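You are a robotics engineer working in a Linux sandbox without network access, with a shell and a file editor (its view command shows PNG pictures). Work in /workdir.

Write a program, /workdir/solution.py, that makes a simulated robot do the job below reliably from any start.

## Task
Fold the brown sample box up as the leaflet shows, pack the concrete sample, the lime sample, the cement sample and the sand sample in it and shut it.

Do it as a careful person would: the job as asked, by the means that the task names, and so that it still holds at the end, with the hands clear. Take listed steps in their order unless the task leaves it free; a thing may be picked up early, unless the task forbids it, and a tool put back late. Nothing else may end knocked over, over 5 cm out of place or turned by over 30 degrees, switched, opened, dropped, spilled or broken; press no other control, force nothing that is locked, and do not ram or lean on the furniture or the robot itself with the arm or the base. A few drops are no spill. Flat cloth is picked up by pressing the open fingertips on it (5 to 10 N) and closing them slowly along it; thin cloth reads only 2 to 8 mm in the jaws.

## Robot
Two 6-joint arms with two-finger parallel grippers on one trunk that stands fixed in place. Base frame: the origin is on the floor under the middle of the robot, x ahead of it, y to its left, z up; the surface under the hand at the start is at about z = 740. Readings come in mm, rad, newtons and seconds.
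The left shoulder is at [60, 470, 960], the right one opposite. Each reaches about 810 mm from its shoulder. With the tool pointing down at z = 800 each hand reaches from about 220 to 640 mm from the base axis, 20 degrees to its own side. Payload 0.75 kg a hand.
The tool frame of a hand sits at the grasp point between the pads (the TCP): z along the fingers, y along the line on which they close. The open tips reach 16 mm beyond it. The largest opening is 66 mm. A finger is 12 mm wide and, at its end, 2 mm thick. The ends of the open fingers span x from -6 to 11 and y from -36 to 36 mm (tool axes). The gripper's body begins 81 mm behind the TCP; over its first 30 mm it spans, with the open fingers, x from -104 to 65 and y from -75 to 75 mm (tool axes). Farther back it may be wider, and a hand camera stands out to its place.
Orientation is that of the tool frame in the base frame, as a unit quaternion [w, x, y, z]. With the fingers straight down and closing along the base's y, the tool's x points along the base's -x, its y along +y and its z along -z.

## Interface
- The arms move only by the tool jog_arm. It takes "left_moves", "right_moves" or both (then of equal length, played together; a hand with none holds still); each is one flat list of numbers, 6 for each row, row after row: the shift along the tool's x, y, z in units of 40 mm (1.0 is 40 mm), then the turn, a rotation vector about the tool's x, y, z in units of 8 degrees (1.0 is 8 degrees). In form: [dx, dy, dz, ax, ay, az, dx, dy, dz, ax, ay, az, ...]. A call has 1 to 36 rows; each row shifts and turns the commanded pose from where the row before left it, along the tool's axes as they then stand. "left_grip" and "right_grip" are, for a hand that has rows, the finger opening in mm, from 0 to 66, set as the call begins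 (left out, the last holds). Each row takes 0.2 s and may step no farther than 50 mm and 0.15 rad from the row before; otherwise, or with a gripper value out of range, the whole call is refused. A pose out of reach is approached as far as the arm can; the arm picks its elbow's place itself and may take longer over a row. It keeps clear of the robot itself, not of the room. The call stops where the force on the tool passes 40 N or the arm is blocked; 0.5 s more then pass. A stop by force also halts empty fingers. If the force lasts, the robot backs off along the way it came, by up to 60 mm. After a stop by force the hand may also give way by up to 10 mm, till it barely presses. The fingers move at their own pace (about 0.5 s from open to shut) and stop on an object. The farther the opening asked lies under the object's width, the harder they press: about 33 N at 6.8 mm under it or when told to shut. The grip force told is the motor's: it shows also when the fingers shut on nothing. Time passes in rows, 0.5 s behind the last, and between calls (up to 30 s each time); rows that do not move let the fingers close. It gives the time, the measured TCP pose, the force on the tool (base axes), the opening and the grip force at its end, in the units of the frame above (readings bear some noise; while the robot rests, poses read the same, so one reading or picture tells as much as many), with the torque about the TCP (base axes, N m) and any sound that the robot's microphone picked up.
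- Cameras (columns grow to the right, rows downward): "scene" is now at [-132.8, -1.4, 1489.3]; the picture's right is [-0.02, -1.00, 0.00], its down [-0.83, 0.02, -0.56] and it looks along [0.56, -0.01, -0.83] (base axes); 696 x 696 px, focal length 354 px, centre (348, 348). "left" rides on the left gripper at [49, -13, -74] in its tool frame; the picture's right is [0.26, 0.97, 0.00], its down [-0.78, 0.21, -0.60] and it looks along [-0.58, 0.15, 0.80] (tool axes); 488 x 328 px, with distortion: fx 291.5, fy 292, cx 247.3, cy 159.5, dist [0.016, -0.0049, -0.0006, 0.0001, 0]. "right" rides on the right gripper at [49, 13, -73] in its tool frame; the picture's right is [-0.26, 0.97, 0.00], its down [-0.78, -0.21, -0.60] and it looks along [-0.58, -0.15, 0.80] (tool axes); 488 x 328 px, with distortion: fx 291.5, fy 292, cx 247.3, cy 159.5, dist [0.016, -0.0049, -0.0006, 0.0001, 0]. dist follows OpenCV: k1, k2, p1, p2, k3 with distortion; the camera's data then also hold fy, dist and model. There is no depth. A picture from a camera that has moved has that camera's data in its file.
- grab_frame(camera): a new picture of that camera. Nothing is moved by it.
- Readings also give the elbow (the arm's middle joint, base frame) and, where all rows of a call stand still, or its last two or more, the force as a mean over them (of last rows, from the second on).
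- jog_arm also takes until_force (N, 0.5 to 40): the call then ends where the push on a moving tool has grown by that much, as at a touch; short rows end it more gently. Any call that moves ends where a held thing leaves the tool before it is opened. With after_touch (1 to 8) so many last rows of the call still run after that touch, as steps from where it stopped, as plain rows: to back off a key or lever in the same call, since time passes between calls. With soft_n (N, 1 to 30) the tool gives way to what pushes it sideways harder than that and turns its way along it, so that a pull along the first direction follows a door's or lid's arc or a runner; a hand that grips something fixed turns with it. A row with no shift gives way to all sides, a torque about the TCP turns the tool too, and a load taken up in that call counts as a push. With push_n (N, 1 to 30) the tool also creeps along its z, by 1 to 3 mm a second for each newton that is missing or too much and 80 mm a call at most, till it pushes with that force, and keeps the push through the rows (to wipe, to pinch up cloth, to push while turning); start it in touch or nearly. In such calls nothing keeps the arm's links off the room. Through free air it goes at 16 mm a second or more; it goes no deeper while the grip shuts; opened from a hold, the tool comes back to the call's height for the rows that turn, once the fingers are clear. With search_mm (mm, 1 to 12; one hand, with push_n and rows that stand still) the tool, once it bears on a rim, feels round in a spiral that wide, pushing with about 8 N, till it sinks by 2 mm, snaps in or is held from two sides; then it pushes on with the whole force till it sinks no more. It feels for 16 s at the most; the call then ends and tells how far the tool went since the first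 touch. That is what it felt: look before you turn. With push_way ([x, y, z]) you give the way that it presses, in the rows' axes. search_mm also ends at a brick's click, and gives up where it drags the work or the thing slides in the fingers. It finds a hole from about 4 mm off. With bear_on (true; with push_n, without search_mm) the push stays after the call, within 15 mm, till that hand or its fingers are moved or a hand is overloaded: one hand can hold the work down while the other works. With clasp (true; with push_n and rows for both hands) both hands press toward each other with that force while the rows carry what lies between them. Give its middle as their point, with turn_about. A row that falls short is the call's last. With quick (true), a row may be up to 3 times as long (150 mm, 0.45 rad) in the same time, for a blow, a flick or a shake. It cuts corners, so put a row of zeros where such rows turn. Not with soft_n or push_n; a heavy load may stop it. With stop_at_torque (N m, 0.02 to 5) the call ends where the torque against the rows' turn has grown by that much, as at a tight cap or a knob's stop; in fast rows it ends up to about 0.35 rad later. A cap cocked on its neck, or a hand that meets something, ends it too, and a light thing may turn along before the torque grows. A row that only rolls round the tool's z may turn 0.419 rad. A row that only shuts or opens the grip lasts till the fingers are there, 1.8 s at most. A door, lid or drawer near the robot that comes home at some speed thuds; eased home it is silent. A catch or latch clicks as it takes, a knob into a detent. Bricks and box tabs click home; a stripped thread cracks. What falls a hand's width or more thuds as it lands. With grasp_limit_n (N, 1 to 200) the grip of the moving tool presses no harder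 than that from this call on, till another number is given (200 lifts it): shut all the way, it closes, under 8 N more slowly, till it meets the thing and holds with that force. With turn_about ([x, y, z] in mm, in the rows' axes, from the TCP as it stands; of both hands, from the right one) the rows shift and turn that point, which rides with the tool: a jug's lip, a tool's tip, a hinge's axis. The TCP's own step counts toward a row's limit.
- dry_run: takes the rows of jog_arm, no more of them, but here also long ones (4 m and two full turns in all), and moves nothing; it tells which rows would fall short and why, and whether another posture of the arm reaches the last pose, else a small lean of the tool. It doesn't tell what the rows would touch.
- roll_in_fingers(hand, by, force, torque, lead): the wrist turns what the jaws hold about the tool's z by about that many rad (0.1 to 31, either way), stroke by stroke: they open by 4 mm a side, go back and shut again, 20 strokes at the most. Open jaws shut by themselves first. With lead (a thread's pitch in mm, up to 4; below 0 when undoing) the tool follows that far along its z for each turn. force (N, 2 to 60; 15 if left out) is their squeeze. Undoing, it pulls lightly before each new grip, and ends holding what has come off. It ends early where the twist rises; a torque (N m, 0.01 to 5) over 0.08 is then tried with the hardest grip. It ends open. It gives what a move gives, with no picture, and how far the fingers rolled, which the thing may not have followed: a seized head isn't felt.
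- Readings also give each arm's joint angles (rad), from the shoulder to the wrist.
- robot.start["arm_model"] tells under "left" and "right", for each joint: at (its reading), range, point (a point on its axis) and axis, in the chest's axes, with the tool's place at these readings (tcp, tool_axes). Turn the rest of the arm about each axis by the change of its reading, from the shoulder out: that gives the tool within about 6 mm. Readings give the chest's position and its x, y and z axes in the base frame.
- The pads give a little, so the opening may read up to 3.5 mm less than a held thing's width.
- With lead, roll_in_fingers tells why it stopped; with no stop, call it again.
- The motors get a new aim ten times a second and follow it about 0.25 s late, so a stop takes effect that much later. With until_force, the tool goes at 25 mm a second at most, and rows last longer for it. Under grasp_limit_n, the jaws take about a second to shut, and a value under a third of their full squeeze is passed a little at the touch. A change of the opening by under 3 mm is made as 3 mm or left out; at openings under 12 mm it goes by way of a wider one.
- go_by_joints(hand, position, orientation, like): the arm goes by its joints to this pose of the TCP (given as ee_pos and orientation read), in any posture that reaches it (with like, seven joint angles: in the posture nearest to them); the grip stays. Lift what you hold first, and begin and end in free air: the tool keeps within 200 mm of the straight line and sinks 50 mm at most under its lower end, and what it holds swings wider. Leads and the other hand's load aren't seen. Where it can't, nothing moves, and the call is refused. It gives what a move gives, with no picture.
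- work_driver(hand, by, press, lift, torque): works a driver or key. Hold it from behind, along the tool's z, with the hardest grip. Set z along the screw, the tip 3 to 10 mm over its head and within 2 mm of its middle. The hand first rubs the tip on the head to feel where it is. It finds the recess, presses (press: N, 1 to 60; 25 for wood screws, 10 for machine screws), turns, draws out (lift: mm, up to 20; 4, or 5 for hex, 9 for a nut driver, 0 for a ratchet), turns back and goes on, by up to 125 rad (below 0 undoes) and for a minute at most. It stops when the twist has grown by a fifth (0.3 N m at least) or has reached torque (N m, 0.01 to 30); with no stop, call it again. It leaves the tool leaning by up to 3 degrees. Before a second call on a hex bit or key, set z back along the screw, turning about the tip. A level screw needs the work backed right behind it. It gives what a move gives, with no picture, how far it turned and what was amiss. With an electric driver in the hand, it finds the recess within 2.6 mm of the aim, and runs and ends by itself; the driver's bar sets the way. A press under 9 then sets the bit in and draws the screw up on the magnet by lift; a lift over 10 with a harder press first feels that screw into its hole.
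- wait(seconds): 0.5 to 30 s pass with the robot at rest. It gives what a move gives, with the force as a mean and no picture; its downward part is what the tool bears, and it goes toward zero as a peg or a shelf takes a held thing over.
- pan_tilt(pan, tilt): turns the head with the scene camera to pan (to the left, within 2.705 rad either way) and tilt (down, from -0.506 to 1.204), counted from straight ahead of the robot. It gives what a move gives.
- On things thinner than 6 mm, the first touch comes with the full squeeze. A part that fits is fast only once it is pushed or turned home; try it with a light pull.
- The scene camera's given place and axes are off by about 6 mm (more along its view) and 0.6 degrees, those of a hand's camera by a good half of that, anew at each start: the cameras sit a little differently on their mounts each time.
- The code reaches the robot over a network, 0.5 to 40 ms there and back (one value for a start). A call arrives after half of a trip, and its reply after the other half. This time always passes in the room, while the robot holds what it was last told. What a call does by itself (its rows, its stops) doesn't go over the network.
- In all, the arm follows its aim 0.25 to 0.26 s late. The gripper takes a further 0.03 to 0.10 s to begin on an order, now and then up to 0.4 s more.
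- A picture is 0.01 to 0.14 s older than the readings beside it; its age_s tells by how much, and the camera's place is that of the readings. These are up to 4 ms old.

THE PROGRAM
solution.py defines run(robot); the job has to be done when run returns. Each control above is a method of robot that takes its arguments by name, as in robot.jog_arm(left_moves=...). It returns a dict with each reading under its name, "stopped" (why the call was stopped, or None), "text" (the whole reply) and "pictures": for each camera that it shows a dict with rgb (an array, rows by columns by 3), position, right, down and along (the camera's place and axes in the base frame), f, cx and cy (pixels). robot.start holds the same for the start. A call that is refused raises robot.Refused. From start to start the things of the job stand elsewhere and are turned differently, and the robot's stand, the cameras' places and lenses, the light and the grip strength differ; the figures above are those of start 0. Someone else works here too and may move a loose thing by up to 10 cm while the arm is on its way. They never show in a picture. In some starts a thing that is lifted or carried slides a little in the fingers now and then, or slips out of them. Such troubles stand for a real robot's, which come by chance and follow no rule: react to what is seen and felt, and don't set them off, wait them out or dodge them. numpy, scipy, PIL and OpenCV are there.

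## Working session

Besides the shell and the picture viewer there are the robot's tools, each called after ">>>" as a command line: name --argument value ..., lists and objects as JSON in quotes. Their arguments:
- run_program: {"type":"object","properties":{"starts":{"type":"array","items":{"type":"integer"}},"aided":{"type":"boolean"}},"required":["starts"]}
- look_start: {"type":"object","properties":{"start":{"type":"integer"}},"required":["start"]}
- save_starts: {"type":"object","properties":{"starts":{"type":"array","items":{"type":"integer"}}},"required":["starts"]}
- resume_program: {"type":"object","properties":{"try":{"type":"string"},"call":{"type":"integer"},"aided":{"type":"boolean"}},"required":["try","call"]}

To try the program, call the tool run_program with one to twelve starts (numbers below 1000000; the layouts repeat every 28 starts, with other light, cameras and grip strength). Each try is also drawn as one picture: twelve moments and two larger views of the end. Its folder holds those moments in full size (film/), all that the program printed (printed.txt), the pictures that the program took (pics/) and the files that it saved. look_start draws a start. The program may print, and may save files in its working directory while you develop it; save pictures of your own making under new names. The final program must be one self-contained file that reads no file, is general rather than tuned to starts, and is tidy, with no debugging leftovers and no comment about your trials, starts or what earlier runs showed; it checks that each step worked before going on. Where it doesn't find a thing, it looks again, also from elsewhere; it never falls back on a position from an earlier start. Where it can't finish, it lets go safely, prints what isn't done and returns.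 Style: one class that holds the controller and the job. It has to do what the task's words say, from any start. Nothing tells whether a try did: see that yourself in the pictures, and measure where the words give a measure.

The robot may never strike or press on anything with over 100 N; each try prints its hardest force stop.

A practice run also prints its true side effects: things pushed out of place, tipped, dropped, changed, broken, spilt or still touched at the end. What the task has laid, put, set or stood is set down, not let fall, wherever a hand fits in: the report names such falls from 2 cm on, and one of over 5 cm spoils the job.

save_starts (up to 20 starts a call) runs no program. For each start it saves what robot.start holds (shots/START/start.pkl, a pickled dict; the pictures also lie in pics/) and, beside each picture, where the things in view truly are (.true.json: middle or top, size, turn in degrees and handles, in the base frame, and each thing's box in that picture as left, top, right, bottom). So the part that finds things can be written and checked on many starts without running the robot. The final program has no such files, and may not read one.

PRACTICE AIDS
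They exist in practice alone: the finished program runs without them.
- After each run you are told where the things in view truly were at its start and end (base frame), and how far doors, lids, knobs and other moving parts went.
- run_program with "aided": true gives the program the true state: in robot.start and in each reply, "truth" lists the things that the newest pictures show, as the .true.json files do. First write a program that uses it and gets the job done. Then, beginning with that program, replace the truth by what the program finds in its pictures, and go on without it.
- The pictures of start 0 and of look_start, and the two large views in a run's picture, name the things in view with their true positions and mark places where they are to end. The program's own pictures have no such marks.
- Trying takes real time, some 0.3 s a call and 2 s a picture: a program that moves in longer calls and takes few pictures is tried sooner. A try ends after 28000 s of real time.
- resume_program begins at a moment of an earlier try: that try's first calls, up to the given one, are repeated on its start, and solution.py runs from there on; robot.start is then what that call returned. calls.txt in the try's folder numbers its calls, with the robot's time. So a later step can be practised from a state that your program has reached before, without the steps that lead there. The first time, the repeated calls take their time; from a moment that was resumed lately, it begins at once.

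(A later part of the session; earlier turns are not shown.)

View /workdir/tmp/m.png

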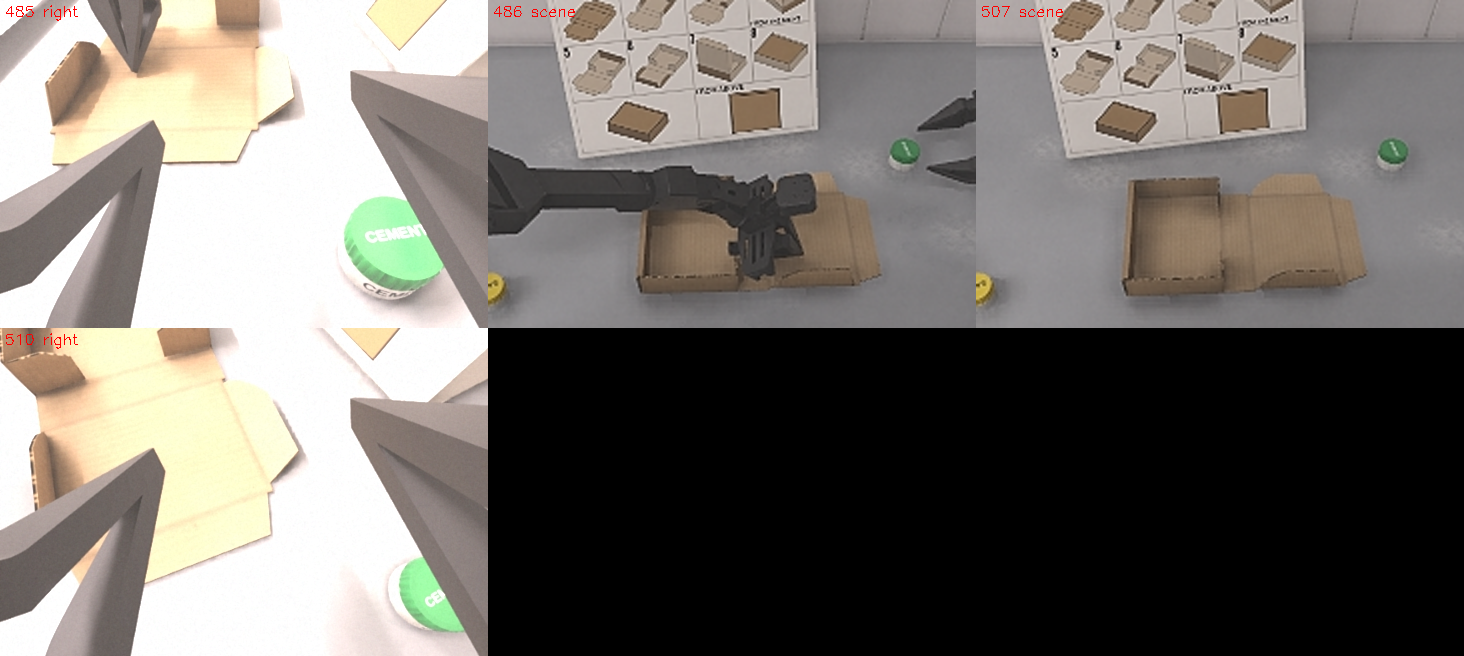

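```bash
cd /workdir && wc -l src/*.py && cat src/a_head.py src/b_ctrl.py
```

```text
  238 src/a_head.py
  276 src/b_ctrl.py
  144 src/c_sight.py
  160 src/d_find.py
  232 src/e_tools.py
  158 src/f_carry.py
  359 src/g_fold.py
  151 src/h_shut.py
   85 src/x_run.py
 1803 total
"""Fold the brown sample box as its leaflet shows, pack the four samples in it and shut it.

Lengths are in mm and forces in N; angles of the job are in degrees, those of the joints in rad.
The box frame has its origin on the table under the middle of the box's floor: v points to the
lid, u along the front wall and z up.
"""
import re
from contextlib import suppress
from functools import partial

import cv2
import numpy as np
from scipy import ndimage
from scipy.optimize import least_squares
from scipy.spatial.transform import Rotation

U, V, UP = np.eye(3)
ZERO = np.zeros(3)
TABLE = 740.0

# The arms: geometry, and how the soft joints answer to a load.
HANDS = ('left', 'right')
SIDE = {'left': 1, 'right': -1}
SHOULDER = {'left': np.array([60., 470., 960.]), 'right': np.array([60., -470., 960.])}
UPPER_ARM, FOREARM, WRIST_TO_TCP = np.array([59.55, 0., 300.]), 300.0, 199.8
JOINT_LOW = np.array([-3.054, -1.815, 0.035, -3.054, -1.833, -3.054])
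JOINT_HIGH = np.array([3.054, 1.222, 3.107, 3.054, 2.199, 3.054])
JOINT_STIFFNESS = np.array([43, 265, 227, 10.4, 37, 10.4])
JOINT_LAG = np.array([1.5, 11.5, 8, 4, 5, 4]) * 1e-3
JOINT_SAG = np.array([0, -2, 0, 0, -1.5, 0]) * 1e-3
REACH = 585.0
PLATFORM_EDGE, PLATFORM_TOP = 175.0, 833.0
TIP = np.array([2.5, 0., 16.])
OPEN = 66.0

# How far the readings may be off: six joint zeros, the arm's foot, a camera's place and turn.
ARM_SPREAD = np.array([.015, .008, .008, .045, .025, .045, 4, 4, 2])
CAMERA_SPREAD = {'left': np.array([2.5, 2.5, 3, .007, .007, .007]),
                 'right': np.array([2.5, 2.5, 3, .007, .007, .007]),
                 'scene': np.array([6, 6, 10, .011, .011, .011])}

CARD = 2.9


def blank_panels():
    """The blank's panels: name -> (parent, point on the hinge, way out from it, convex outlines)."""
    def band(near, far, half_near, half_far):
        return [(-half_near, near), (half_near, near), (half_far, far), (-half_far, far)]

    tabs = [[(s * 35, -162.7), (s * 70, -162.7), (s * 69, -165), (s * 36, -165)] for s in (1, -1)]
    panels = {
        'floor': (None, (0, 0), (0, 1), [band(-71.6, 71.7, 92, 92)]),
        'front wall': ('floor', (0, -71.6), (0, -1), [band(-71.6, -114.5, 92.5, 92.5)]),
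        'wall top': ('front wall', (0, -114.5), (0, -1), [band(-114.5, -121.2, 89.5, 89.5)]),
        'inner wall': ('wall top', (0, -121.2), (0, -1), [band(-121.2, -162.7, 89.5, 87), *tabs]),
        'back wall': ('floor', (0, 71.7), (0, 1), [band(71.7, 114.8, 92.3, 92.3)]),
        'lid': ('back wall', (0, 114.8), (0, 1), [band(114.8, 247.8, 87.5, 87.5)]),
        'flap': ('lid', (0, 247.8), (0, 1), [band(247.8, 282, 82.5, 71.7)])}
    for s in (1, -1):
        for name, parent, hinge, way, outline in (
                ('side', 'floor', (91.5, 0), (1, 0),
                 [(91.5, -68.2), (135.5, -68.2), (135.5, 68.2), (91.5, 68.2)]),
                ('back ear', ('side', s), (0, 68.2), (0, 1),
                 [(95.3, 68.2), (134, 68.2), (134, 100), (124, 117.3), (95.3, 117.3)]),
                ('front ear', ('side', s), (0, -68.2), (0, -1),
                 [(95.3, -68.2), (134.5, -68.2), (134.5, -104), (123, -124), (95.3, -124)]),
                ('wing', 'lid', (87, 0), (1, 0),
                 [(87, 239), (123.5, 227.3), (123.5, 157.7), (113, 139), (98, 124), (87, 120.7)])):
            mirror = np.array([s, 1])
            panels[name, s] = (parent, hinge * mirror, way * mirror, [outline * mirror])
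    return panels


def slab_faces(outline):
    """Outward normals and offsets of the faces of a piece of card with this convex outline."""
    corners = np.array(outline, float)
    edges = np.roll(corners, -1, 0) - corners
    normals = np.c_[edges[:, 1], -edges[:, 0]] / np.hypot(*edges.T)[:, None]
    normals *= np.sign(((corners - corners.mean(0)) * normals).sum(1))[:, None]
    return (np.vstack([np.c_[normals, np.zeros(len(corners))], UP, -UP]),
            np.r_[(corners * normals).sum(1), CARD, 0])


def rim_points(outlines):
    """Points along the upper and lower edges of a panel, and the way of the edge at each."""
    rows = []
    for outline in outlines:
        corners = np.array(outline, float)
        for a, b in zip(corners, np.roll(corners, -1, 0)):
            length = np.linalg.norm(b - a)
            for t in np.linspace(3, length - 3, int(length // 5)) if length > 9 else []:
                rows += [[*(a + (b - a) * t / length), z, *(b - a) / length, 0] for z in (0, CARD)]
    return np.array(rows)


PANELS = blank_panels()
FRONT = ['front wall', 'wall top', 'inner wall']
BACK = ['back wall', 'lid']
SLABS = [(i, *slab_faces(o)) for i, panel in enumerate(PANELS.values()) for o in panel[3]]
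RIM = np.vstack([rim_points(panel[3]) for panel in PANELS.values()])
RIM_PANEL = np.concatenate([[i] * len(rim_points(p[3])) for i, p in enumerate(PANELS.values())])


def unit(vector):
    return np.asarray(vector, float) / np.linalg.norm(vector)


def spin(vector):
    """The rotation matrix of a rotation vector."""
    return cv2.Rodrigues(np.array(vector, float))[0]


def turn(axis, degrees):
    return spin(unit(axis) * np.radians(degrees))


def turn_between(start, end):
    """The rotation vector, in the start's axes, that leads from one orientation to another."""
    return Rotation.from_matrix(start.T @ end).as_rotvec()


def cos_sin(degrees):
    return np.array([np.cos(np.radians(degrees)), np.sin(np.radians(degrees))])


def wrap(degrees):
    return (degrees + 180) % 360 - 180


def leaning(towards, lean, outwards=None, tilt=0):
    """Tool axes that point down with the camera on the side of `towards`; the hand's top leans
    that way by `lean` and then towards `outwards`, along which the fingers close, by `tilt`."""
    axes = turn(np.cross(UP, towards), lean) @ np.column_stack([towards, np.cross(towards, UP), -UP])
    return turn(np.cross(UP, outwards), tilt) @ axes if tilt else axes


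def arm_links(hand, q):
    """The TCP's place and axes at these joint angles, and each joint's point and axis."""
    shoulder = SHOULDER[hand]
    waist = spin(UP * q[0])
    elbow = shoulder + waist @ spin(V * q[1]) @ UPPER_ARM
    forearm = waist @ spin(V * (q[1] + q[2]))
    wrist = elbow + forearm[:, 2] * FOREARM
    rolled = forearm @ spin(UP * q[3])
    axes = rolled @ spin(V * q[4]) @ spin(UP * q[5])
    points = np.array([shoulder, shoulder, elbow, wrist, wrist, wrist])
    joint_axes = np.array([UP, waist[:, 1], waist[:, 1], forearm[:, 2], rolled[:, 1], axes[:, 2]])
    return wrist + axes[:, 2] * WRIST_TO_TCP, axes, points, joint_axes


def arm_joints(hand, tcp, axes):
    """The joint angles for a pose of the TCP, or None if it is out of reach."""
    wrist = tcp - WRIST_TO_TCP * axes[:, 2] - SHOULDER[hand]
    upper, crank = np.linalg.norm(UPPER_ARM), np.arctan2(UPPER_ARM[0], UPPER_ARM[2])
    cosine = (wrist @ wrist - upper ** 2 - FOREARM ** 2) / (2 * upper * FOREARM)
    if abs(cosine) > 1:
        return None
    bend = np.arccos(cosine)
    waist = np.arctan2(wrist[1], wrist[0])
    pitch = (np.arctan2(np.hypot(*wrist[:2]), wrist[2]) - crank
             - np.arctan2(FOREARM * np.sin(bend), upper + FOREARM * cosine))
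    m = (spin(UP * waist) @ spin(V * (pitch + bend + crank))).T @ axes
    return np.array([waist, pitch, bend + crank, np.arctan2(m[1, 2], m[0, 2]),
                     np.arccos(np.clip(m[2, 2], -1, 1)), np.arctan2(m[2, 1], -m[2, 0])])


def panel_frames(pose, folds):
    """For a box at pose (x, y, yaw) with these fold angles: each panel's turn and shift, which
    lead from the flat blank's coordinates to the base frame."""
    frames = {None: (turn(UP, pose[2]), np.array([pose[0], pose[1], TABLE]))}
    for name, (parent, hinge, way, _) in PANELS.items():
        axes, origin = frames[parent]
        if folds.get(name):
            fold, point = turn([way[1], -way[0], 0], folds[name]), np.array([*hinge, CARD / 2])
            axes, origin = axes @ fold, origin + axes @ (point - fold @ point)
        frames[name] = axes, origin
    return tuple(np.array([frames[name][k] for name in PANELS]) for k in (0, 1))


def on_panels(frames, panels, points):
    """Where points of the flat blank, each on its panel, lie in the base frame."""
    return np.einsum('nij,nj->ni', frames[0][panels], points) + frames[1][panels]


def project(view, points):
    """The pixels at which a view shows these points; far outside for those behind it."""
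    seen = (points - view['eye']) @ view['axes']
    return seen[..., :2] / np.maximum(seen[..., 2:], 1) * view['focal'] + view['centre']


def rays(view, pixels):
    flat = (pixels - view['centre']) / view['focal']
    return np.concatenate([flat, np.ones_like(flat[..., :1])], -1) @ view['axes'].T


def on_level(view, pixels, height):
    """The points at this height over the table that a view shows at these pixels."""
    ways = rays(view, np.asarray(pixels, float))
    return view['eye'] + ways * (TABLE + height - view['eye'][2]) / np.minimum(ways[..., 2:], -1e-6)


def shows_card(view, frames, pixels):
    """Whether the box, folded as the frames say, covers each of these pixels."""
    ways, covered = rays(view, pixels), np.zeros(len(pixels), bool)
    for panel, normals, offsets in SLABS:
        normals = normals @ frames[0][panel].T
        room = offsets - normals @ (view['eye'] - frames[1][panel])
        rate = normals @ ways.T + 1e-12
        depth = room[:, None] / rate
        covered |= np.where(rate < 0, depth, 0).max(0) < np.where(rate > 0, depth, np.inf).min(0)
    return covered


def sample(image, pixels):
    """An image's values at these pixels; NaN outside of it."""
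    grid = np.clip(pixels, -9, 9999).astype(np.float32).reshape(-1, pixels.shape[-2], 2)
    values = cv2.remap(image, grid, None, cv2.INTER_LINEAR, borderMode=cv2.BORDER_CONSTANT,
                       borderValue=(np.nan,) * 3)
    return values.reshape(pixels.shape[:-1] + image.shape[2:])


def table_grid(xs, ys, height=0):
    x, y = np.meshgrid(xs, ys, indexing='ij')
    return np.stack([x, y, np.full(x.shape, TABLE + height)], -1)


LEAFLET_SLOPE = 0.5

JAR_RADIUS, JAR_HEIGHT, JAR_LID = 23.5, 32.0, 13.0
BLOCK = np.array([70., 40., 28.])
CARRY_HEIGHT = 62
CONCRETE = 'concrete sample'
# The jars are told apart by their lids: how much of each lid's colour a pixel has.
LID_COLOURS = {
    'lime sample': lambda red, green, blue: np.log(red / green) / .65 - .25,
    'cement sample': lambda red, green, blue: np.log(green / np.maximum(red, blue)) / .35,
    'sand sample': lambda red, green, blue: np.log(np.minimum(green, red) / blue) / .5 - .45}
SAMPLES = (CONCRETE, *LID_COLOURS)


def corner_cloud(low, high):
    """Points over the surface of a block."""
    ticks = [np.linspace(a, b, int(np.ceil((b - a) / 12)) + 1) for a, b in zip(low, high)]
    grid = np.stack(np.meshgrid(*ticks, indexing='ij'), -1).reshape(-1, 3)
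    return grid[((grid == low) | (grid == high)).any(1)]


# The gripper's rail, wrist, camera and spare mount, in tool axes.
HAND_BODY = {hand: np.vstack([corner_cloud(*block) for block in (
    ((-22, -75, -111), (28, 75, -81)), ((-25, -32, -200), (25, 32, -111)),
    ((28, -13 * s - 18, -111), (66, -13 * s + 18, -68)), ((-108, -23, -140), (-25, 23, -92)))])
    for hand, s in SIDE.items()}
# The room that a carried sample takes up around the aimed point.
LOAD = corner_cloud((-36, -36, -19), (36, 36, 13))


def finger_cloud(width):
    """Points on the tapering fingers at this opening, in tool axes."""
    back = np.arange(0, 98, 8.)
    swell = np.minimum(back, 73) * .34
    return np.vstack([np.c_[2.5 + x * (5.5 + swell), y * (width / 2 + (2 + swell) * outer), 16 - back]
                      for x in (-1, 0, 1) for y in (-1, 1) for outer in (0, 1)])


class BoxPacker:
    """The controller of the two arms, the sight, and the job."""

    def __init__(self, robot):
        self.robot = robot
        self.reading = robot.start
        self.clicks = 0
        self.in_step = True
        self.arm_error = {hand: np.zeros(9) for hand in HANDS}
        self.camera_error = {camera: np.zeros(6) for camera in CAMERA_SPREAD}
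        self.table_colour = {}
        self.mount = {}
        self.commanded, self.aimed, self.joints, self.lag, self.trim = {}, {}, {}, {}, {}
        for hand in HANDS:
            tcp, axes = self.read_pose(hand)
            picture = robot.start['pictures'][hand]
            self.mount[hand] = (axes.T @ (picture['position'] - tcp), axes.T @ self.axes_of(picture))
            self.take_command(hand, tcp, axes)
        self.box = np.zeros(3)
        self.folds = {}
        self.folding = []
        self.front_hand, self.lid_hand = HANDS
        self.holding_down = self.in_hand = None
        self.samples, self.to_pack = {}, SAMPLES
        self.leaflet = None
        self.table_edge = 0.0

    # ---------------------------------------------------------------- the arms

    def read_pose(self, hand):
        w, x, y, z = self.reading[hand + '_orientation']
        return np.array(self.reading[hand + '_ee_pos'], float), Rotation.from_quat([x, y, z, w]).as_matrix()

    def read_joints(self, hand):
        angles, s = self.reading[hand + '_joint angles'], -SIDE[hand]
        return np.array([s * angles[0], angles[1], angles[3], s * angles[4], angles[5], s * angles[6]])

    def true_pose(self, hand, q=None, error=None):
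        """Where the TCP truly is at these readings of the joints."""
        error = self.arm_error[hand] if error is None else error
        tcp, axes = arm_links(hand, (self.read_joints(hand) if q is None else q) + error[:6])[:2]
        return tcp + error[6:], axes

    def take_command(self, hand, tcp, axes):
        """Note the pose that the robot now holds as its command for this hand."""
        self.commanded[hand] = tcp, axes
        self.joints[hand] = self.read_joints(hand)
        self.aimed[hand] = (*self.true_pose(hand), ZERO, ZERO)
        self.lag[hand], self.trim[hand] = np.zeros(6), np.zeros(6)

    def joints_for(self, hand, aim):
        """The readings at which the hand meets an aim: (point, tool axes, that point in the tool
        frame, force to exert there). None if the arm cannot get there."""
        point, axes, offset, _ = aim
        q = arm_joints(hand, point - axes @ offset - self.arm_error[hand][6:], axes)
        if q is None:
            return None
        q = q - self.arm_error[hand][:6]
        return q if (q > JOINT_LOW).all() and (q < JOINT_HIGH).all() else None

    def stretch(self, hand, aim):
        """How far the wrist is from the shoulder at an aim."""
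        point, axes, offset, _ = aim
        wrist = point - axes @ (offset + UP * WRIST_TO_TCP)
        return np.linalg.norm(wrist - self.arm_error[hand][6:] - SHOULDER[hand])

    def command_for(self, hand, aim):
        """The pose to command so that the soft joints come to rest at the aim, with its force."""
        q = self.joints_for(hand, aim)
        if q is None:
            raise RuntimeError(f'the {hand} hand cannot reach {aim[0].round()}')
        q = q + self.trim[hand]
        self.lag[hand] = np.clip(self.lag[hand] + 4 * (q - self.joints[hand]), -JOINT_LAG, JOINT_LAG)
        self.joints[hand] = q
        tcp, axes, points, joint_axes = arm_links(hand, q)
        torque = np.cross(joint_axes, tcp + axes @ aim[2] - points) @ aim[3] / 1000
        q = q + torque / JOINT_STIFFNESS + self.lag[hand] + JOINT_SAG
        return arm_links(hand, np.clip(q, JOINT_LOW + .005, JOINT_HIGH - .005))[:2]

    def note(self, reply):
        self.reading = {**self.reading, **reply}
        self.clicks += sum(line.count('click') for line in reply['text'].split('\n') if 'heard' in line)

    def move(self, paths, grip=None, step=30, rows=1, force_step=3, **options):
        """Lead each hand through its aims, all in step, by at most `step` mm a row."""
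        paths = {hand: path if isinstance(path, list) else [path] for hand, path in paths.items()}
        goals = []
        for leg in range(max(map(len, paths.values()))):
            count, legs = rows, {}
            for hand, path in paths.items():
                point, axes, offset, force = aim = path[min(leg, len(path) - 1)]
                point0, axes0, offset0, force0 = self.aimed[hand]
                point0, twist = point0 + axes0 @ (offset - offset0), turn_between(axes0, axes)
                legs[hand] = point0, point - point0, axes0, twist, offset, force0, force - force0
                self.aimed[hand] = aim
                count = max(count, np.linalg.norm(point - point0) / step, np.linalg.norm(twist) / .14,
                            np.linalg.norm(force - force0) / force_step)
            for t in np.linspace(0, 1, int(np.ceil(count - 1e-6)) + 1)[1:]:
                goals.append({
                    hand: self.command_for(hand, (point + shift * t, axes @ spin(twist * t), offset, force + rise * t))
                    for hand, (point, shift, axes, twist, offset, force, rise) in legs.items()})
        options.update({hand + '_grip': float(width) for hand, width in (grip or {}).items()})
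        self.jog(goals, options)

    def rows_to(self, goals):
        """The rows of one call that lead through the first of these goals (a pose for each hand),
        and the number of the row at which each is reached."""
        rows, ends = {hand: [] for hand in goals[0]}, [0]
        for goal in goals:
            legs = {hand: (tcp - self.commanded[hand][0], turn_between(self.commanded[hand][1], axes))
                    for hand, (tcp, axes) in goal.items()}
            count = 1 + int(max(max(np.linalg.norm(shift) / 49, np.linalg.norm(twist) / .148)
                                for shift, twist in legs.values()))
            if ends[-1] + count > 36:
                break
            for hand, (shift, twist) in legs.items():
                for i in range(count):
                    axes = self.commanded[hand][1] @ spin(twist * i / count)
                    rows[hand] += (np.r_[axes.T @ shift / 40, np.degrees(twist) / 8] / count).tolist()
            ends.append(ends[-1] + count)
            self.commanded.update(goal)
        return {hand + '_moves': moves for hand, moves in rows.items()}, ends[1:]

    def jog(self, goals, options):
        """Command these goals, one a row. Card that springs from the fingers is no reason to give up."""
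        repeats = 3
        while goals:
            moves, ends = self.rows_to(goals)
            self.note(self.robot.jog_arm(**moves, **options))
            if stop := self.reading['stopped']:
                self.in_step, repeats = False, repeats - 1
                if self.in_hand or 'left the tool' not in stop or not repeats:
                    for hand in HANDS:
                        self.take_command(hand, *self.read_pose(hand))
                    raise RuntimeError(stop)
                goals = [{**self.commanded, **goal} for goal in goals]
                self.commanded = {hand: self.read_pose(hand) for hand in HANDS}
                ends = [end for end in ends if end < int(re.search(r'\d+', stop).group())]
            goals = goals[len(ends):]

    def make_up(self, hand):
        """From now on, add to the hand's commands most of what its readings differ from the aim."""
        miss = self.joints_for(hand, self.aimed[hand]) - self.read_joints(hand)
        self.trim[hand] = self.trim[hand] + .8 * miss * (abs(miss) > .0012)

    def settle(self, *hands):
        """In free air: bring the hands exactly to their aims."""
        for _ in range(2):
            for hand in hands:
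                self.make_up(hand)
            self.move({hand: self.aimed[hand] for hand in hands})

    def lead(self, hand, aims, step=6):
        """Lead a hand through aims against a springy load, making up for its miss at each."""
        for aim in aims:
            self.make_up(hand)
            self.move({hand: aim}, step=step)

    def wait(self, seconds):
        self.note(self.robot.wait(seconds=seconds))

    @staticmethod
    def above(aim, height=110):
        """An aim lifted to this height if it is lower, and without its force."""
        point, axes, offset, _ = aim
        return np.array([*point[:2], max(point[2], TABLE + height)]), axes, offset, ZERO

    @staticmethod
    def backed(aim, distance, aside=0):
        """An aim drawn back along the fingers, and shifted towards the camera's side."""
        return aim[0] + aim[1] @ [aside, 0, -distance], *aim[1:]

    def way_between(self, hand, start, end):
        """Aims along which the joints turn evenly from one aim to another, with no dip between."""
        ends = [self.joints_for(hand, aim) for aim in (start, end)]
        if ends[0] is None or ends[1] is None:
            raise RuntimeError(f'the {hand} hand cannot reach {end[0].round()}')
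        way, low, change = [], (start[0] + start[1] @ (end[2] - start[2]))[2], abs(ends[1] - ends[0])
        count = max(change.max() / .12, np.linalg.norm(turn_between(start[1], end[1])) / .11, change[:3].max() / .07)
        for t in np.linspace(0, 1, int(count) + 2)[1:]:
            tcp, axes = self.true_pose(hand, ends[0] + (ends[1] - ends[0]) * t)
            way.append(self.above((tcp + axes @ end[2], axes, end[2], ZERO), low + (end[0][2] - low) * t - TABLE))
        return way

    def route(self, hand, aims, height):
        """The way from where the hand is to over these aims, at this height or as the box demands."""
        way = [self.above(self.aimed[hand], height)]
        for aim in aims:
            way += self.way_between(hand, way[-1], self.above(aim, height))
        return list(map(self.above, way, ndimage.maximum_filter1d([self.clear_height(hand, aim) for aim in way], 3)))

    def travel(self, aims, grip=None, height=110):
        """Lift the hands and take them over their aims."""
        self.trim.update({hand: np.zeros(6) for hand in aims})
        self.move({hand: self.route(hand, [aim], height) for hand, aim in aims.items()}, grip, step=45)

    def clear_height(self, hand, aim):
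        """The height to which an aim has to be lifted for the hand and its load to be over the box."""
        cloud = np.vstack([self.hand_cloud(hand, aim), aim[0] + LOAD * (self.in_hand == hand)])
        top = on_panels(panel_frames(self.box, self.folds), RIM_PANEL, RIM[:, :3])[:, 2].max()
        margin = 24 if top > TABLE + 100 else 12
        rises = np.arange(0, top + margin - cloud[:, 2].min(), 6)[::-1]
        return aim[0][2] - TABLE + next((rise + 8 for rise in rises if self.card_gap(cloud + rise * UP) < margin), 0)

    def park(self, *hands):
        """Take the hands to their own sides, out of the scene camera's way."""
        rests = {hand: (np.array([310., SIDE[hand] * 500, 975.]), leaning(-U, 0), TIP, ZERO) for hand in hands}
        rests = {hand: aim for hand, aim in rests.items() if np.linalg.norm(aim[0] - self.aimed[hand][0]) > 40}
        if rests:
            self.travel(rests)
        if len(hands) == 2 and not self.in_step:
            self.get_in_step()

    def get_in_step(self):
        """A stop leaves the robot's command unknown by some millimetres: set it outright."""
        for hand in HANDS:
            tcp, axes = self.read_pose(hand)
            self.note(self.robot.go_by_joints(
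                hand=hand, position=tcp.tolist(), like=self.reading[hand + '_joint angles'],
                orientation=np.roll(Rotation.from_matrix(axes).as_quat(), 1).tolist()))
            self.commanded[hand] = tcp, axes
        self.in_step = True

    @staticmethod
    def hand_cloud(hand, aim, width=OPEN):
        """Points over the hand's body and its fingers at an aim."""
        point, axes, offset, _ = aim
        return point + (np.vstack([HAND_BODY[hand], finger_cloud(width)]) - offset) @ axes.T

    def clearance(self, hand, aim, width=OPEN):
        """The room that the hand has at an aim from the table, the platform and the leaflet."""
        cloud = self.hand_cloud(hand, aim, width)
        platform = np.hypot(np.maximum(cloud[:, 0] - PLATFORM_EDGE, 0),
                            np.maximum(cloud[:, 2] - PLATFORM_TOP, 0))
        table = cloud[:len(HAND_BODY[hand]), 2].min() - TABLE + 15
        return min(table, platform.min(), self.leaflet_gap(cloud).min())

    def card_gap(self, points):
        """How far these points keep from the box's card."""
        turns, shifts = panel_frames(self.box, self.folds)
        return min(((points - shifts[i]) @ (turns[i] @ normals.T) - offsets).max(1).min() for i, normals, offsets in SLABS)

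    def leaflet_gap(self, points):
        """How far points are in front of the leaflet or beside it."""
        middle, along, half = self.leaflet
        away = points - middle
        ahead = away @ np.cross(UP, along) + LEAFLET_SLOPE * away[:, 2]
        beside = np.maximum(abs(away @ along) - half, 0)
        return np.hypot(np.maximum(ahead, 0), beside)
```

```bash
cd /workdir && cat src/c_sight.py src/e_tools.py
```

```text
    # ---------------------------------------------------------------- sight

    @staticmethod
    def axes_of(picture):
        axes = np.column_stack([picture['right'], picture['down'], picture['along']])
        return Rotation.from_matrix(axes).as_matrix()

    def look(self, camera):
        reply = self.robot.grab_frame(camera=camera)
        self.note(reply)
        return self.view_of(camera, reply['pictures'][camera])

    def view_of(self, camera, picture):
        """A picture made ready for measuring: undistorted, its colours set against the table's."""
        focal = np.array([picture['f'], picture.get('fy', picture['f'])])
        centre = np.array([picture['cx'], picture['cy']])
        rgb = np.asarray(picture['rgb'], np.float32)
        if 'dist' in picture:
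            matrix = np.array([[focal[0], 0, centre[0]], [0, focal[1], centre[1]], [0, 0, 1]])
            rgb = cv2.undistort(rgb, matrix, np.array(picture['dist'], float))
        view = {'camera': camera, 'focal': focal, 'centre': centre,
                'q': self.read_joints(camera) if camera in HANDS else None,
                'told': (np.array(picture['position'], float), self.axes_of(picture))}
        view = self.placed(view)
        if camera not in self.table_colour:
            grid = table_grid(np.arange(330, 530, 6), np.arange(-480, 480, 6))
            colours = sample(cv2.blur(rgb, (3, 3)), project(view, grid)).reshape(-1, 3)
            colours = colours[colours[:, 1] > .72 * np.nanpercentile(colours[:, 1], 80)]
            hue = colours[:, 0] / colours[:, 2]
            self.table_colour[camera] = np.median(colours[hue < np.percentile(hue, 5) * 1.15], 0)
        view['rgb'] = rgb = cv2.GaussianBlur(rgb, (0, 0), .7) / self.table_colour[camera]
        red, green, blue = cv2.split(cv2.blur(rgb, (3, 3)) + .01)
        other = ((green < .66) & (red < 1.2 * blue)) | (red > 1.45 * green) | (green > 1.6 * blue)
        other = cv2.dilate(other.astype(np.uint8), np.ones((3, 3) if camera == 'scene' else (7, 7)))
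        view['card'] = np.where(other, np.nan, (rgb[..., 0] - rgb[..., 2]) / .35).astype(np.float32)
        return view

    def placed(self, view, arm_error=None, camera_error=None):
        """The view with its camera where it truly is."""
        camera = view['camera']
        error = self.camera_error[camera] if camera_error is None else camera_error
        eye, axes = view['told']
        if camera in HANDS:
            read_tcp, read_axes = arm_links(camera, view['q'])[:2]
            tcp, true_axes = self.true_pose(camera, view['q'], arm_error)
            change = true_axes @ read_axes.T
            eye, axes = tcp + change @ (eye - read_tcp), change @ axes
        return {**view, 'eye': eye + axes @ error[:3], 'axes': axes @ spin(error[3:])}

    @staticmethod
    def match_outline(view, frames, radius):
        """Pair points of the box's silhouette with the card's edge, sought `radius` pixels to either
        side. Gives the points' places in RIM, the edge's pixels, its normals, and how many were sought."""
        points = on_panels(frames, RIM_PANEL, RIM[:, :3])
        pixels = project(view, points)
        index = np.flatnonzero(np.isfinite(sample(view['card'], pixels)))
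        if len(index) == 0:
            return index, np.zeros((0, 2)), np.zeros((0, 2)), 0
        ahead = on_panels(frames, RIM_PANEL[index], RIM[index, :3] + RIM[index, 3:])
        pixels = pixels[index]
        normals = (project(view, ahead) - pixels) @ np.array([[0, 1], [-1, 0]])
        normals /= np.linalg.norm(normals, axis=1)[:, None] + 1e-9
        broad = np.maximum(2.5, 4 * view['focal'][0] / np.linalg.norm(points[index] - view['eye'], axis=1))
        sides = [shows_card(view, frames, pixels + normals * np.reshape(reach, (-1, 1)))
                 for reach in (-broad, -.05, .05, broad)]
        edge = (sides[0] == sides[1]) & (sides[1] != sides[2]) & (sides[2] == sides[3])
        if not edge.any():
            return index[:0], np.zeros((0, 2)), np.zeros((0, 2)), 0
        index, pixels = index[edge], pixels[edge]
        normals = normals[edge] * np.where(sides[1][edge], 1, -1)[:, None]
        steps = np.arange(-radius - 2.5, radius + 2.6, .5)
        profile = sample(view['card'], pixels[:, None] + normals[:, None] * steps[:, None])
        drop = profile[:, :-10] + profile[:, 2:-8] - profile[:, 8:-2] - profile[:, 10:]
        steps, sought = steps[5:-5], np.isfinite(drop[:, drop.shape[1] // 2]).sum()
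        best = np.nan_to_num(drop * (1 - .3 * abs(steps) / radius)).argmax(1)
        window = np.clip(best[:, None] + np.arange(11), 0, profile.shape[1] - 1)
        cut = np.take_along_axis(profile, window, 1)
        inside, outside = cut[:, :2].mean(1), cut[:, -2:].mean(1)
        found = (inside - outside > .35) & (outside < .5) & np.isfinite(cut).all(1)
        share = (cut[found] - outside[found, None]) / (inside - outside)[found, None]
        shift = steps[best[found]] + .5 * (np.clip(share, 0, 1)[:, 1:-1].sum(1) - 4.5)
        return index[found], pixels[found] + normals[found] * shift[:, None], normals[found], sought

    def fit(self, model, start, mean, spread, radii):
        """Fit the numbers x so that the box's silhouette lies on the card's edges. model(x) gives
        pairs of a view and panel frames. Returns x, its spread, and each view's share of edges met."""
        def misses(x):
            return [((project(view, on_panels(frames, RIM_PANEL[index], RIM[index, :3])) - pixels)
                     * normals).sum(1) for (view, frames), (index, pixels, normals, _) in zip(model(x), matches)]

        def residuals(scaled):
            miss = np.concatenate(misses(mean + scaled * spread))
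            soft = max(.7, radius / 6)
            return np.r_[np.sign(miss) * np.sqrt(np.log1p((miss / soft) ** 2)) * .5, scaled]

        x = np.array(start, float)
        for radius in radii:
            matches = [self.match_outline(view, frames, radius * (.4 if view['camera'] == 'scene' else 1) + 1)
                       for view, frames in model(x)]
            result = least_squares(residuals, (x - mean) / spread, max_nfev=6, ftol=1e-3)
            x = mean + result.x * spread
        doubt = spread * np.sqrt(np.diag(np.linalg.inv(result.jac.T @ result.jac)))
        return x, doubt, [(abs(miss) < 1.5).sum() / max(match[3], 30) for miss, match in zip(misses(x), matches)]

    def track(self, views, free=(), shift=4., radii=(12, 6, 3)):
        """Update the box's pose, and the angles of the folds named in `free`, from these views.
        Returns the share of the silhouette that the best of the views confirms."""
        def model(x):
            frames = panel_frames(x[:3], {**self.folds, **dict(zip(free, x[3:]))})
            return [(view, frames) for view in views]

        start = np.r_[self.box, [self.folds.get(name, 0) for name in free]]
        x, _, shares = self.fit(model, start, start, np.r_[shift, shift, shift / 2, [10] * len(free)], radii)
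        self.box = x[:3]
        self.folds.update(zip(free, x[3:]))
        return max(shares)

    def find_blank(self, view):
        """Seek the flat blank all over the table. Returns how well it was found."""
        cell = 4.
        xs, ys = np.arange(40, 880, cell), np.arange(-660, 660, cell)
        card = np.nan_to_num(np.clip(sample(view['card'], project(view, table_grid(xs, ys))), 0, 1) - .5)
        ticks = np.arange(-64, 65) * cell
        flat = np.zeros((len(ticks),) * 2, np.float32)
        for panel in PANELS.values():
            for outline in panel[3]:
                corners = (np.array(outline) - [0, 60])[:, ::-1] / cell + 64
                cv2.fillConvexPoly(flat, np.round(corners * 16).astype(np.int32), 1, shift=4)
        pattern = 2 * flat - cv2.dilate(flat, np.ones((15, 15)))
        found = []
        for yaw in range(0, 360, 4):
            turned = cv2.warpAffine(pattern, cv2.getRotationMatrix2D((64, 64), yaw, 1), flat.shape)
            _, score, _, (j, i) = cv2.minMaxLoc(cv2.matchTemplate(card, turned, cv2.TM_CCORR))
            found.append((score, *(np.array([xs[i + 64], ys[j + 64]]) - 60 * cos_sin(yaw + 90)), yaw))
        first = max(found)
        second = max(f for f in found if abs(wrap(f[3] - first[3])) > 90)
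        self.folds, tried = {}, []
        for _, x, y, yaw in (first, second):
            self.box = np.array([x, y, wrap(yaw)], float)
            tried.append((self.track([view], shift=15, radii=(15, 8, 4, 3)), tuple(self.box)))
        share, box = max(tried)
        self.box = np.array(box)
        return share

    # ---------------------------------------------------------------- working on the box

    def aim(self, point, axes, offset=TIP, force=ZERO):
        """An aim given in the box frame."""
        return self.at(*point), self.box_axes() @ axes, np.array(offset, float), self.box_axes() @ force

    def point_of(self, hand):
        """Where the tool's aimed point truly is."""
        tcp, axes = self.true_pose(hand)
        return tcp + axes @ self.aimed[hand][2]

    def own_side(self, hand):
        """The direction in the box frame that points to the hand's own side."""
        return -V if hand == self.front_hand else V

    def near_side(self):
        """The sign of u on the box's side that is nearer to the robot."""
        return -1 if abs(wrap(self.box[2])) < 90 else 1

    def least_lean(self, hand, aims_at, lean=0, reach=REACH):
        """The least lean, from this one on, at which the hand reaches all of aims_at(lean)."""
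        while lean < 46 and max(self.stretch(hand, aim) for aim in aims_at(lean)) > reach:
            lean += 2
        return lean

    def come_down(self, hand, aim, width):
        """Go to an aim in free air from above."""
        self.travel({hand: aim}, {hand: width})
        if not self.holding_down:
            self.confirm_box()
        self.move({hand: aim})
        self.settle(hand)

    def confirm_box(self, tolerance=4):
        """Make sure that the box still lies where it was last seen."""
        before = self.box.copy()
        if self.track([self.look('scene')]) < .6 or abs((self.box - before) * [1, 1, 2]).max() > tolerance:
            raise RuntimeError('the box has moved')

    def hold_down(self, hand, u, v, lean, force=18):
        """Keep the box in place with the shut fingertips of one hand."""
        def press(lean, z=CARD, force=0):
            return self.aim((u, v, z), leaning(towards, lean), (8, 0, 16), -UP * force)

        for inwards in np.arange(0, 1, .1):
            towards = unit(self.own_side(hand) + U * self.near_side() * inwards)
            if self.stretch(hand, press(44)) < REACH - 20:
                break
        lean = self.least_lean(hand, lambda lean: [press(lean)], lean, REACH - 20)
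        self.bear_down(hand, press(lean, CARD, force))

    def bear_down(self, hand, aim, width=0):
        """Set the fingertips down on an aim, and keep the box in place with its force."""
        self.park(*(set(HANDS) - {hand}))
        self.come_down(hand, (aim[0] + 17 * UP, *aim[1:3], ZERO), width)
        self.move({hand: [(aim[0] + UP, *aim[1:3], ZERO), aim]}, step=8)
        self.holding_down = hand, aim
        self.confirm_box(8)

    def finger(self, hand, v, z, width, tilt, push=0., lift=0.):
        """An aim on the box's middle line for a hand whose fingers close along v, with its top tilted to its
        own side. It is for the point between the tips that lies `width` / 2 towards that side."""
        outwards = self.own_side(hand)
        axes = leaning(U * self.near_side(), 0, outwards, tilt)
        return self.aim((0, v, z), axes, (2.5, width / 2 * np.sign(axes[:, 1] @ outwards), 16), UP * lift - outwards * push)

    def braced(self, force):
        """The holding hand's aim, with this force in the box frame besides its press."""
        hand, (point, axes, offset, press) = self.holding_down
        return {hand: (point, axes, offset, press + self.box_axes() @ force)}

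    def lift_off(self, *hands):
        """Ease off sideways first, so that nothing is flung or dragged, then lift the hands."""
        paths = {}
        for hand in hands:
            point, axes, offset, force = self.aimed[hand]
            self.trim[hand] = np.zeros(6)
            rest = np.r_[self.point_of(hand)[:2], point[2]], axes, offset
            paths[hand] = [(*rest, force * UP), (*rest, ZERO), self.above((*rest, ZERO), point[2] - TABLE + 25)]
        self.move(paths, step=15)
        if self.holding_down and self.holding_down[0] in hands:
            self.holding_down = None

    def clear_view(self):
        """Let go of the box, park both hands and take a scene picture."""
        if self.holding_down:
            self.lift_off(self.holding_down[0])
        self.park(*HANDS)
        return self.look('scene')

    def inspect(self, hand, u, v, way=None, elevation=56, distance=250):
        """A picture of a place on the box from a hand's camera that stands this way from it, by default
        on the hand's own side."""
        way = self.own_side(hand) if way is None else way
        bearing = self.box[2] + np.degrees(np.arctan2(way[1], way[0]))
        for lower in range(0, 31, 3):
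            aim = self.viewing_aim(hand, self.at(u, v, 20), bearing, elevation - lower, distance + 5 * lower)
            if self.stretch(hand, aim) < REACH:
                break
        self.travel({hand: aim}, {hand: OPEN}, height=min(aim[0][2] - TABLE, 110))
        self.wait(.5)
        return self.look(hand)

    def disagreement(self, views, options):
        """For each option (box pose, folds): the area in mm2 on which it is at odds with the views."""
        wrong = np.zeros(len(options))
        frames = [panel_frames(*option) for option in options]
        for view in views:
            points = np.vstack([on_panels(frame, RIM_PANEL[::4], RIM[::4, :3]) for frame in frames])
            size = np.array(view['card'].shape[::-1])
            low, high = (np.clip(bound(project(view, points), 0), 0, size - 1).astype(int) for bound in (np.min, np.max))
            stride = 1 if view['camera'] == 'scene' else 3
            pixels = np.mgrid[low[0]:high[0]:stride, low[1]:high[1]:stride].reshape(2, -1).T
            card = np.clip(view['card'][pixels[:, 1], pixels[:, 0]] * 1.3 - .15, 0, 1)
            pixels, card = pixels[np.isfinite(card)], card[np.isfinite(card)]
            area = (stride * np.linalg.norm(self.at(0, 0, 0) - view['eye']) / view['focal'][0]) ** 2
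            wrong += [abs(shows_card(view, frame, pixels) - card).sum() * area for frame in frames]
        return wrong

    def measure(self, views, *names):
        """Find the angles of these folds, which may be far from what is expected of them."""
        self.track(views)
        for name in names:
            angles = np.r_[self.folds.get(name, 0), np.arange(0, 121, 12)]
            wrong = self.disagreement(views, [(self.box, {**self.folds, name: angle}) for angle in angles])
            self.folds[name] = angles[np.argmin(wrong + 2 * abs(angles - angles[0]))]
        return self.track(views, names)

    def locate_box(self, view, least=.5):
        """Find the box anew, also if it has been pushed away."""
        if self.track([view], shift=6) > .8:
            return
        if not any(angle > 20 for angle in self.folds.values()):
            share = self.find_blank(view)
        else:
            for span, twist in ((80, 24), (40, 12), (20, 6), (10, 3)):
                poses = [self.box + np.multiply(step, [span, span, twist]) for step in np.array([*np.ndindex(3, 3, 3)]) - 1]
                self.box = poses[self.disagreement([view], [(pose, self.folds) for pose in poses]).argmin()]
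            share = self.track([view], shift=10, radii=(20, 12, 6, 3))
        if share < least:
            raise RuntimeError('the box is not where it can be made out')

    def back_is_up(self):
        return sum(self.folds.get(name, 0) for name in BACK) > 35

    def working_pose(self, edge):
        """Where the box should lie for work on a card's edge this far beyond its middle line: the least
        and the greatest x, and y and yaw. A near edge lies well on the table, or well over its rim."""
        yaw = 0 if self.near_side() < 0 else 180
        y = (10 if self.back_is_up() else 65) * SIDE[self.front_hand]
        needed = np.array([[u, y + v * cos_sin(yaw)[0], TABLE + z] for v in (-150, 0, 150, 280)
                           for u, z in ((150, 0), (208, 80))]) - (0 if edge > 0 else 30 * U)
        high = next((x for x in range(440, 300, -4) if self.leaflet_gap(needed + x * U).min() > 12), 300)
        low = max(394, self.table_edge + 90)
        if edge > 0 or self.back_is_up():
            high = min(high, max(low + 12, 414))
        elif edge < 0 and self.table_edge - edge > 406:
            high = min(high, self.table_edge - edge - 12)
            low = min(low, high - 12)
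        elif edge < 0:
            low = max(low, self.table_edge - edge + 14)
        if low + 12 > high:
            low = high - 12 if edge > 0 else low if edge < 0 else max(high - 12, 376)
        return low, max(high, low + 12), y, yaw

    def bring_box(self, edge=0):
        """Slide the box to where the next fold has room."""
        for _ in range(6):
            self.locate_box(self.clear_view())
            low, high, y, yaw = self.working_pose(edge)
            if low - 2 <= self.box[0] <= high + 2 and abs(self.box[1] - y) < 18 and abs(wrap(self.box[2] - yaw)) < 4.5:
                if not self.clear_space(self.box):
                    return
                continue
            goal = np.array([low + 6, y, self.box[2] + wrap(yaw - self.box[2])])
            if not self.clear_space(goal):
                (self.drag_box if self.folds.get('inner wall') == 90 else self.slide_box)(goal)
        raise RuntimeError('the box does not stay where it is put')

    def drag_box(self, goal):
        """Take the box by its double front wall, and draw it to a pose."""
        def pinch(pose):
            self.box = pose
            return self.finger(hand, -67.5, 26, 0, 8)

        hand, start = self.front_hand, self.box
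        self.come_down(hand, pinch(start), 28)
        self.move({hand: pinch(start)}, {hand: 0}, rows=6, grasp_limit_n=15)
        self.move({hand: [pinch(start + (goal - start) * t) for t in np.linspace(0, 1, 6)]}, step=10)
        self.lead(hand, [pinch(goal)] * 2)
        self.move({hand: pinch(goal)}, {hand: 0}, rows=4, grasp_limit_n=4)
        self.move({hand: pinch(goal)}, {hand: 28}, rows=3, grasp_limit_n=200)
        self.move({hand: self.above(pinch(goal), 80)}, step=15)

    def slide_box(self, goal, press=6., friction=.5):
        """Slide the box to a pose with one hand on its floor and one on its lid."""
        start, end = self.box.copy(), goal
        spots = {self.front_hand: -10 * V, self.lid_hand: 190 * V}

        def touch(hand, pose, z=CARD, force=ZERO):
            def leaned(lean):
                return point, turn(np.cross(UP, SHOULDER[hand] - point), lean) @ upright, TIP, force

            axes = turn(UP, pose[2])
            point = np.array([*pose[:2], TABLE + z]) + axes @ spots[hand]
            upright = leaning(axes @ U * self.near_side(), 0)
            return leaned(self.least_lean(hand, lambda lean: [leaned(lean)], 10, REACH - 25))

        def both(pose, z=CARD + 1, force=0.):
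            return {hand: touch(hand, pose, z, -UP * force) for hand in HANDS}

        def drag(hand):
            pull = unit(touch(hand, end)[0] - touch(hand, start)[0] + 1e-6) * friction
            return [touch(hand, start + (end - start) * t, CARD + 1, (pull - UP) * press) for t in np.linspace(0, 1, 6)]

        self.travel(both(start), dict.fromkeys(HANDS, 0))
        self.confirm_box(8)
        self.move(both(start, 20))
        self.settle(*HANDS)
        self.move(both(start), step=8)
        self.move(both(start, force=press))
        for _ in range(5):
            self.move({hand: drag(hand) for hand in HANDS}, step=8)
            self.box = goal.copy()
            self.locate_box(self.look('scene'), .3)
            miss = goal - self.box
            miss[2] = wrap(miss[2])
            if (abs(miss) < (5, 10, 2.5)).all() or (abs(miss) > (40, 40, 18)).any():
                break
            start, end = end, end + .8 * miss
        self.lift_off(*HANDS)
```

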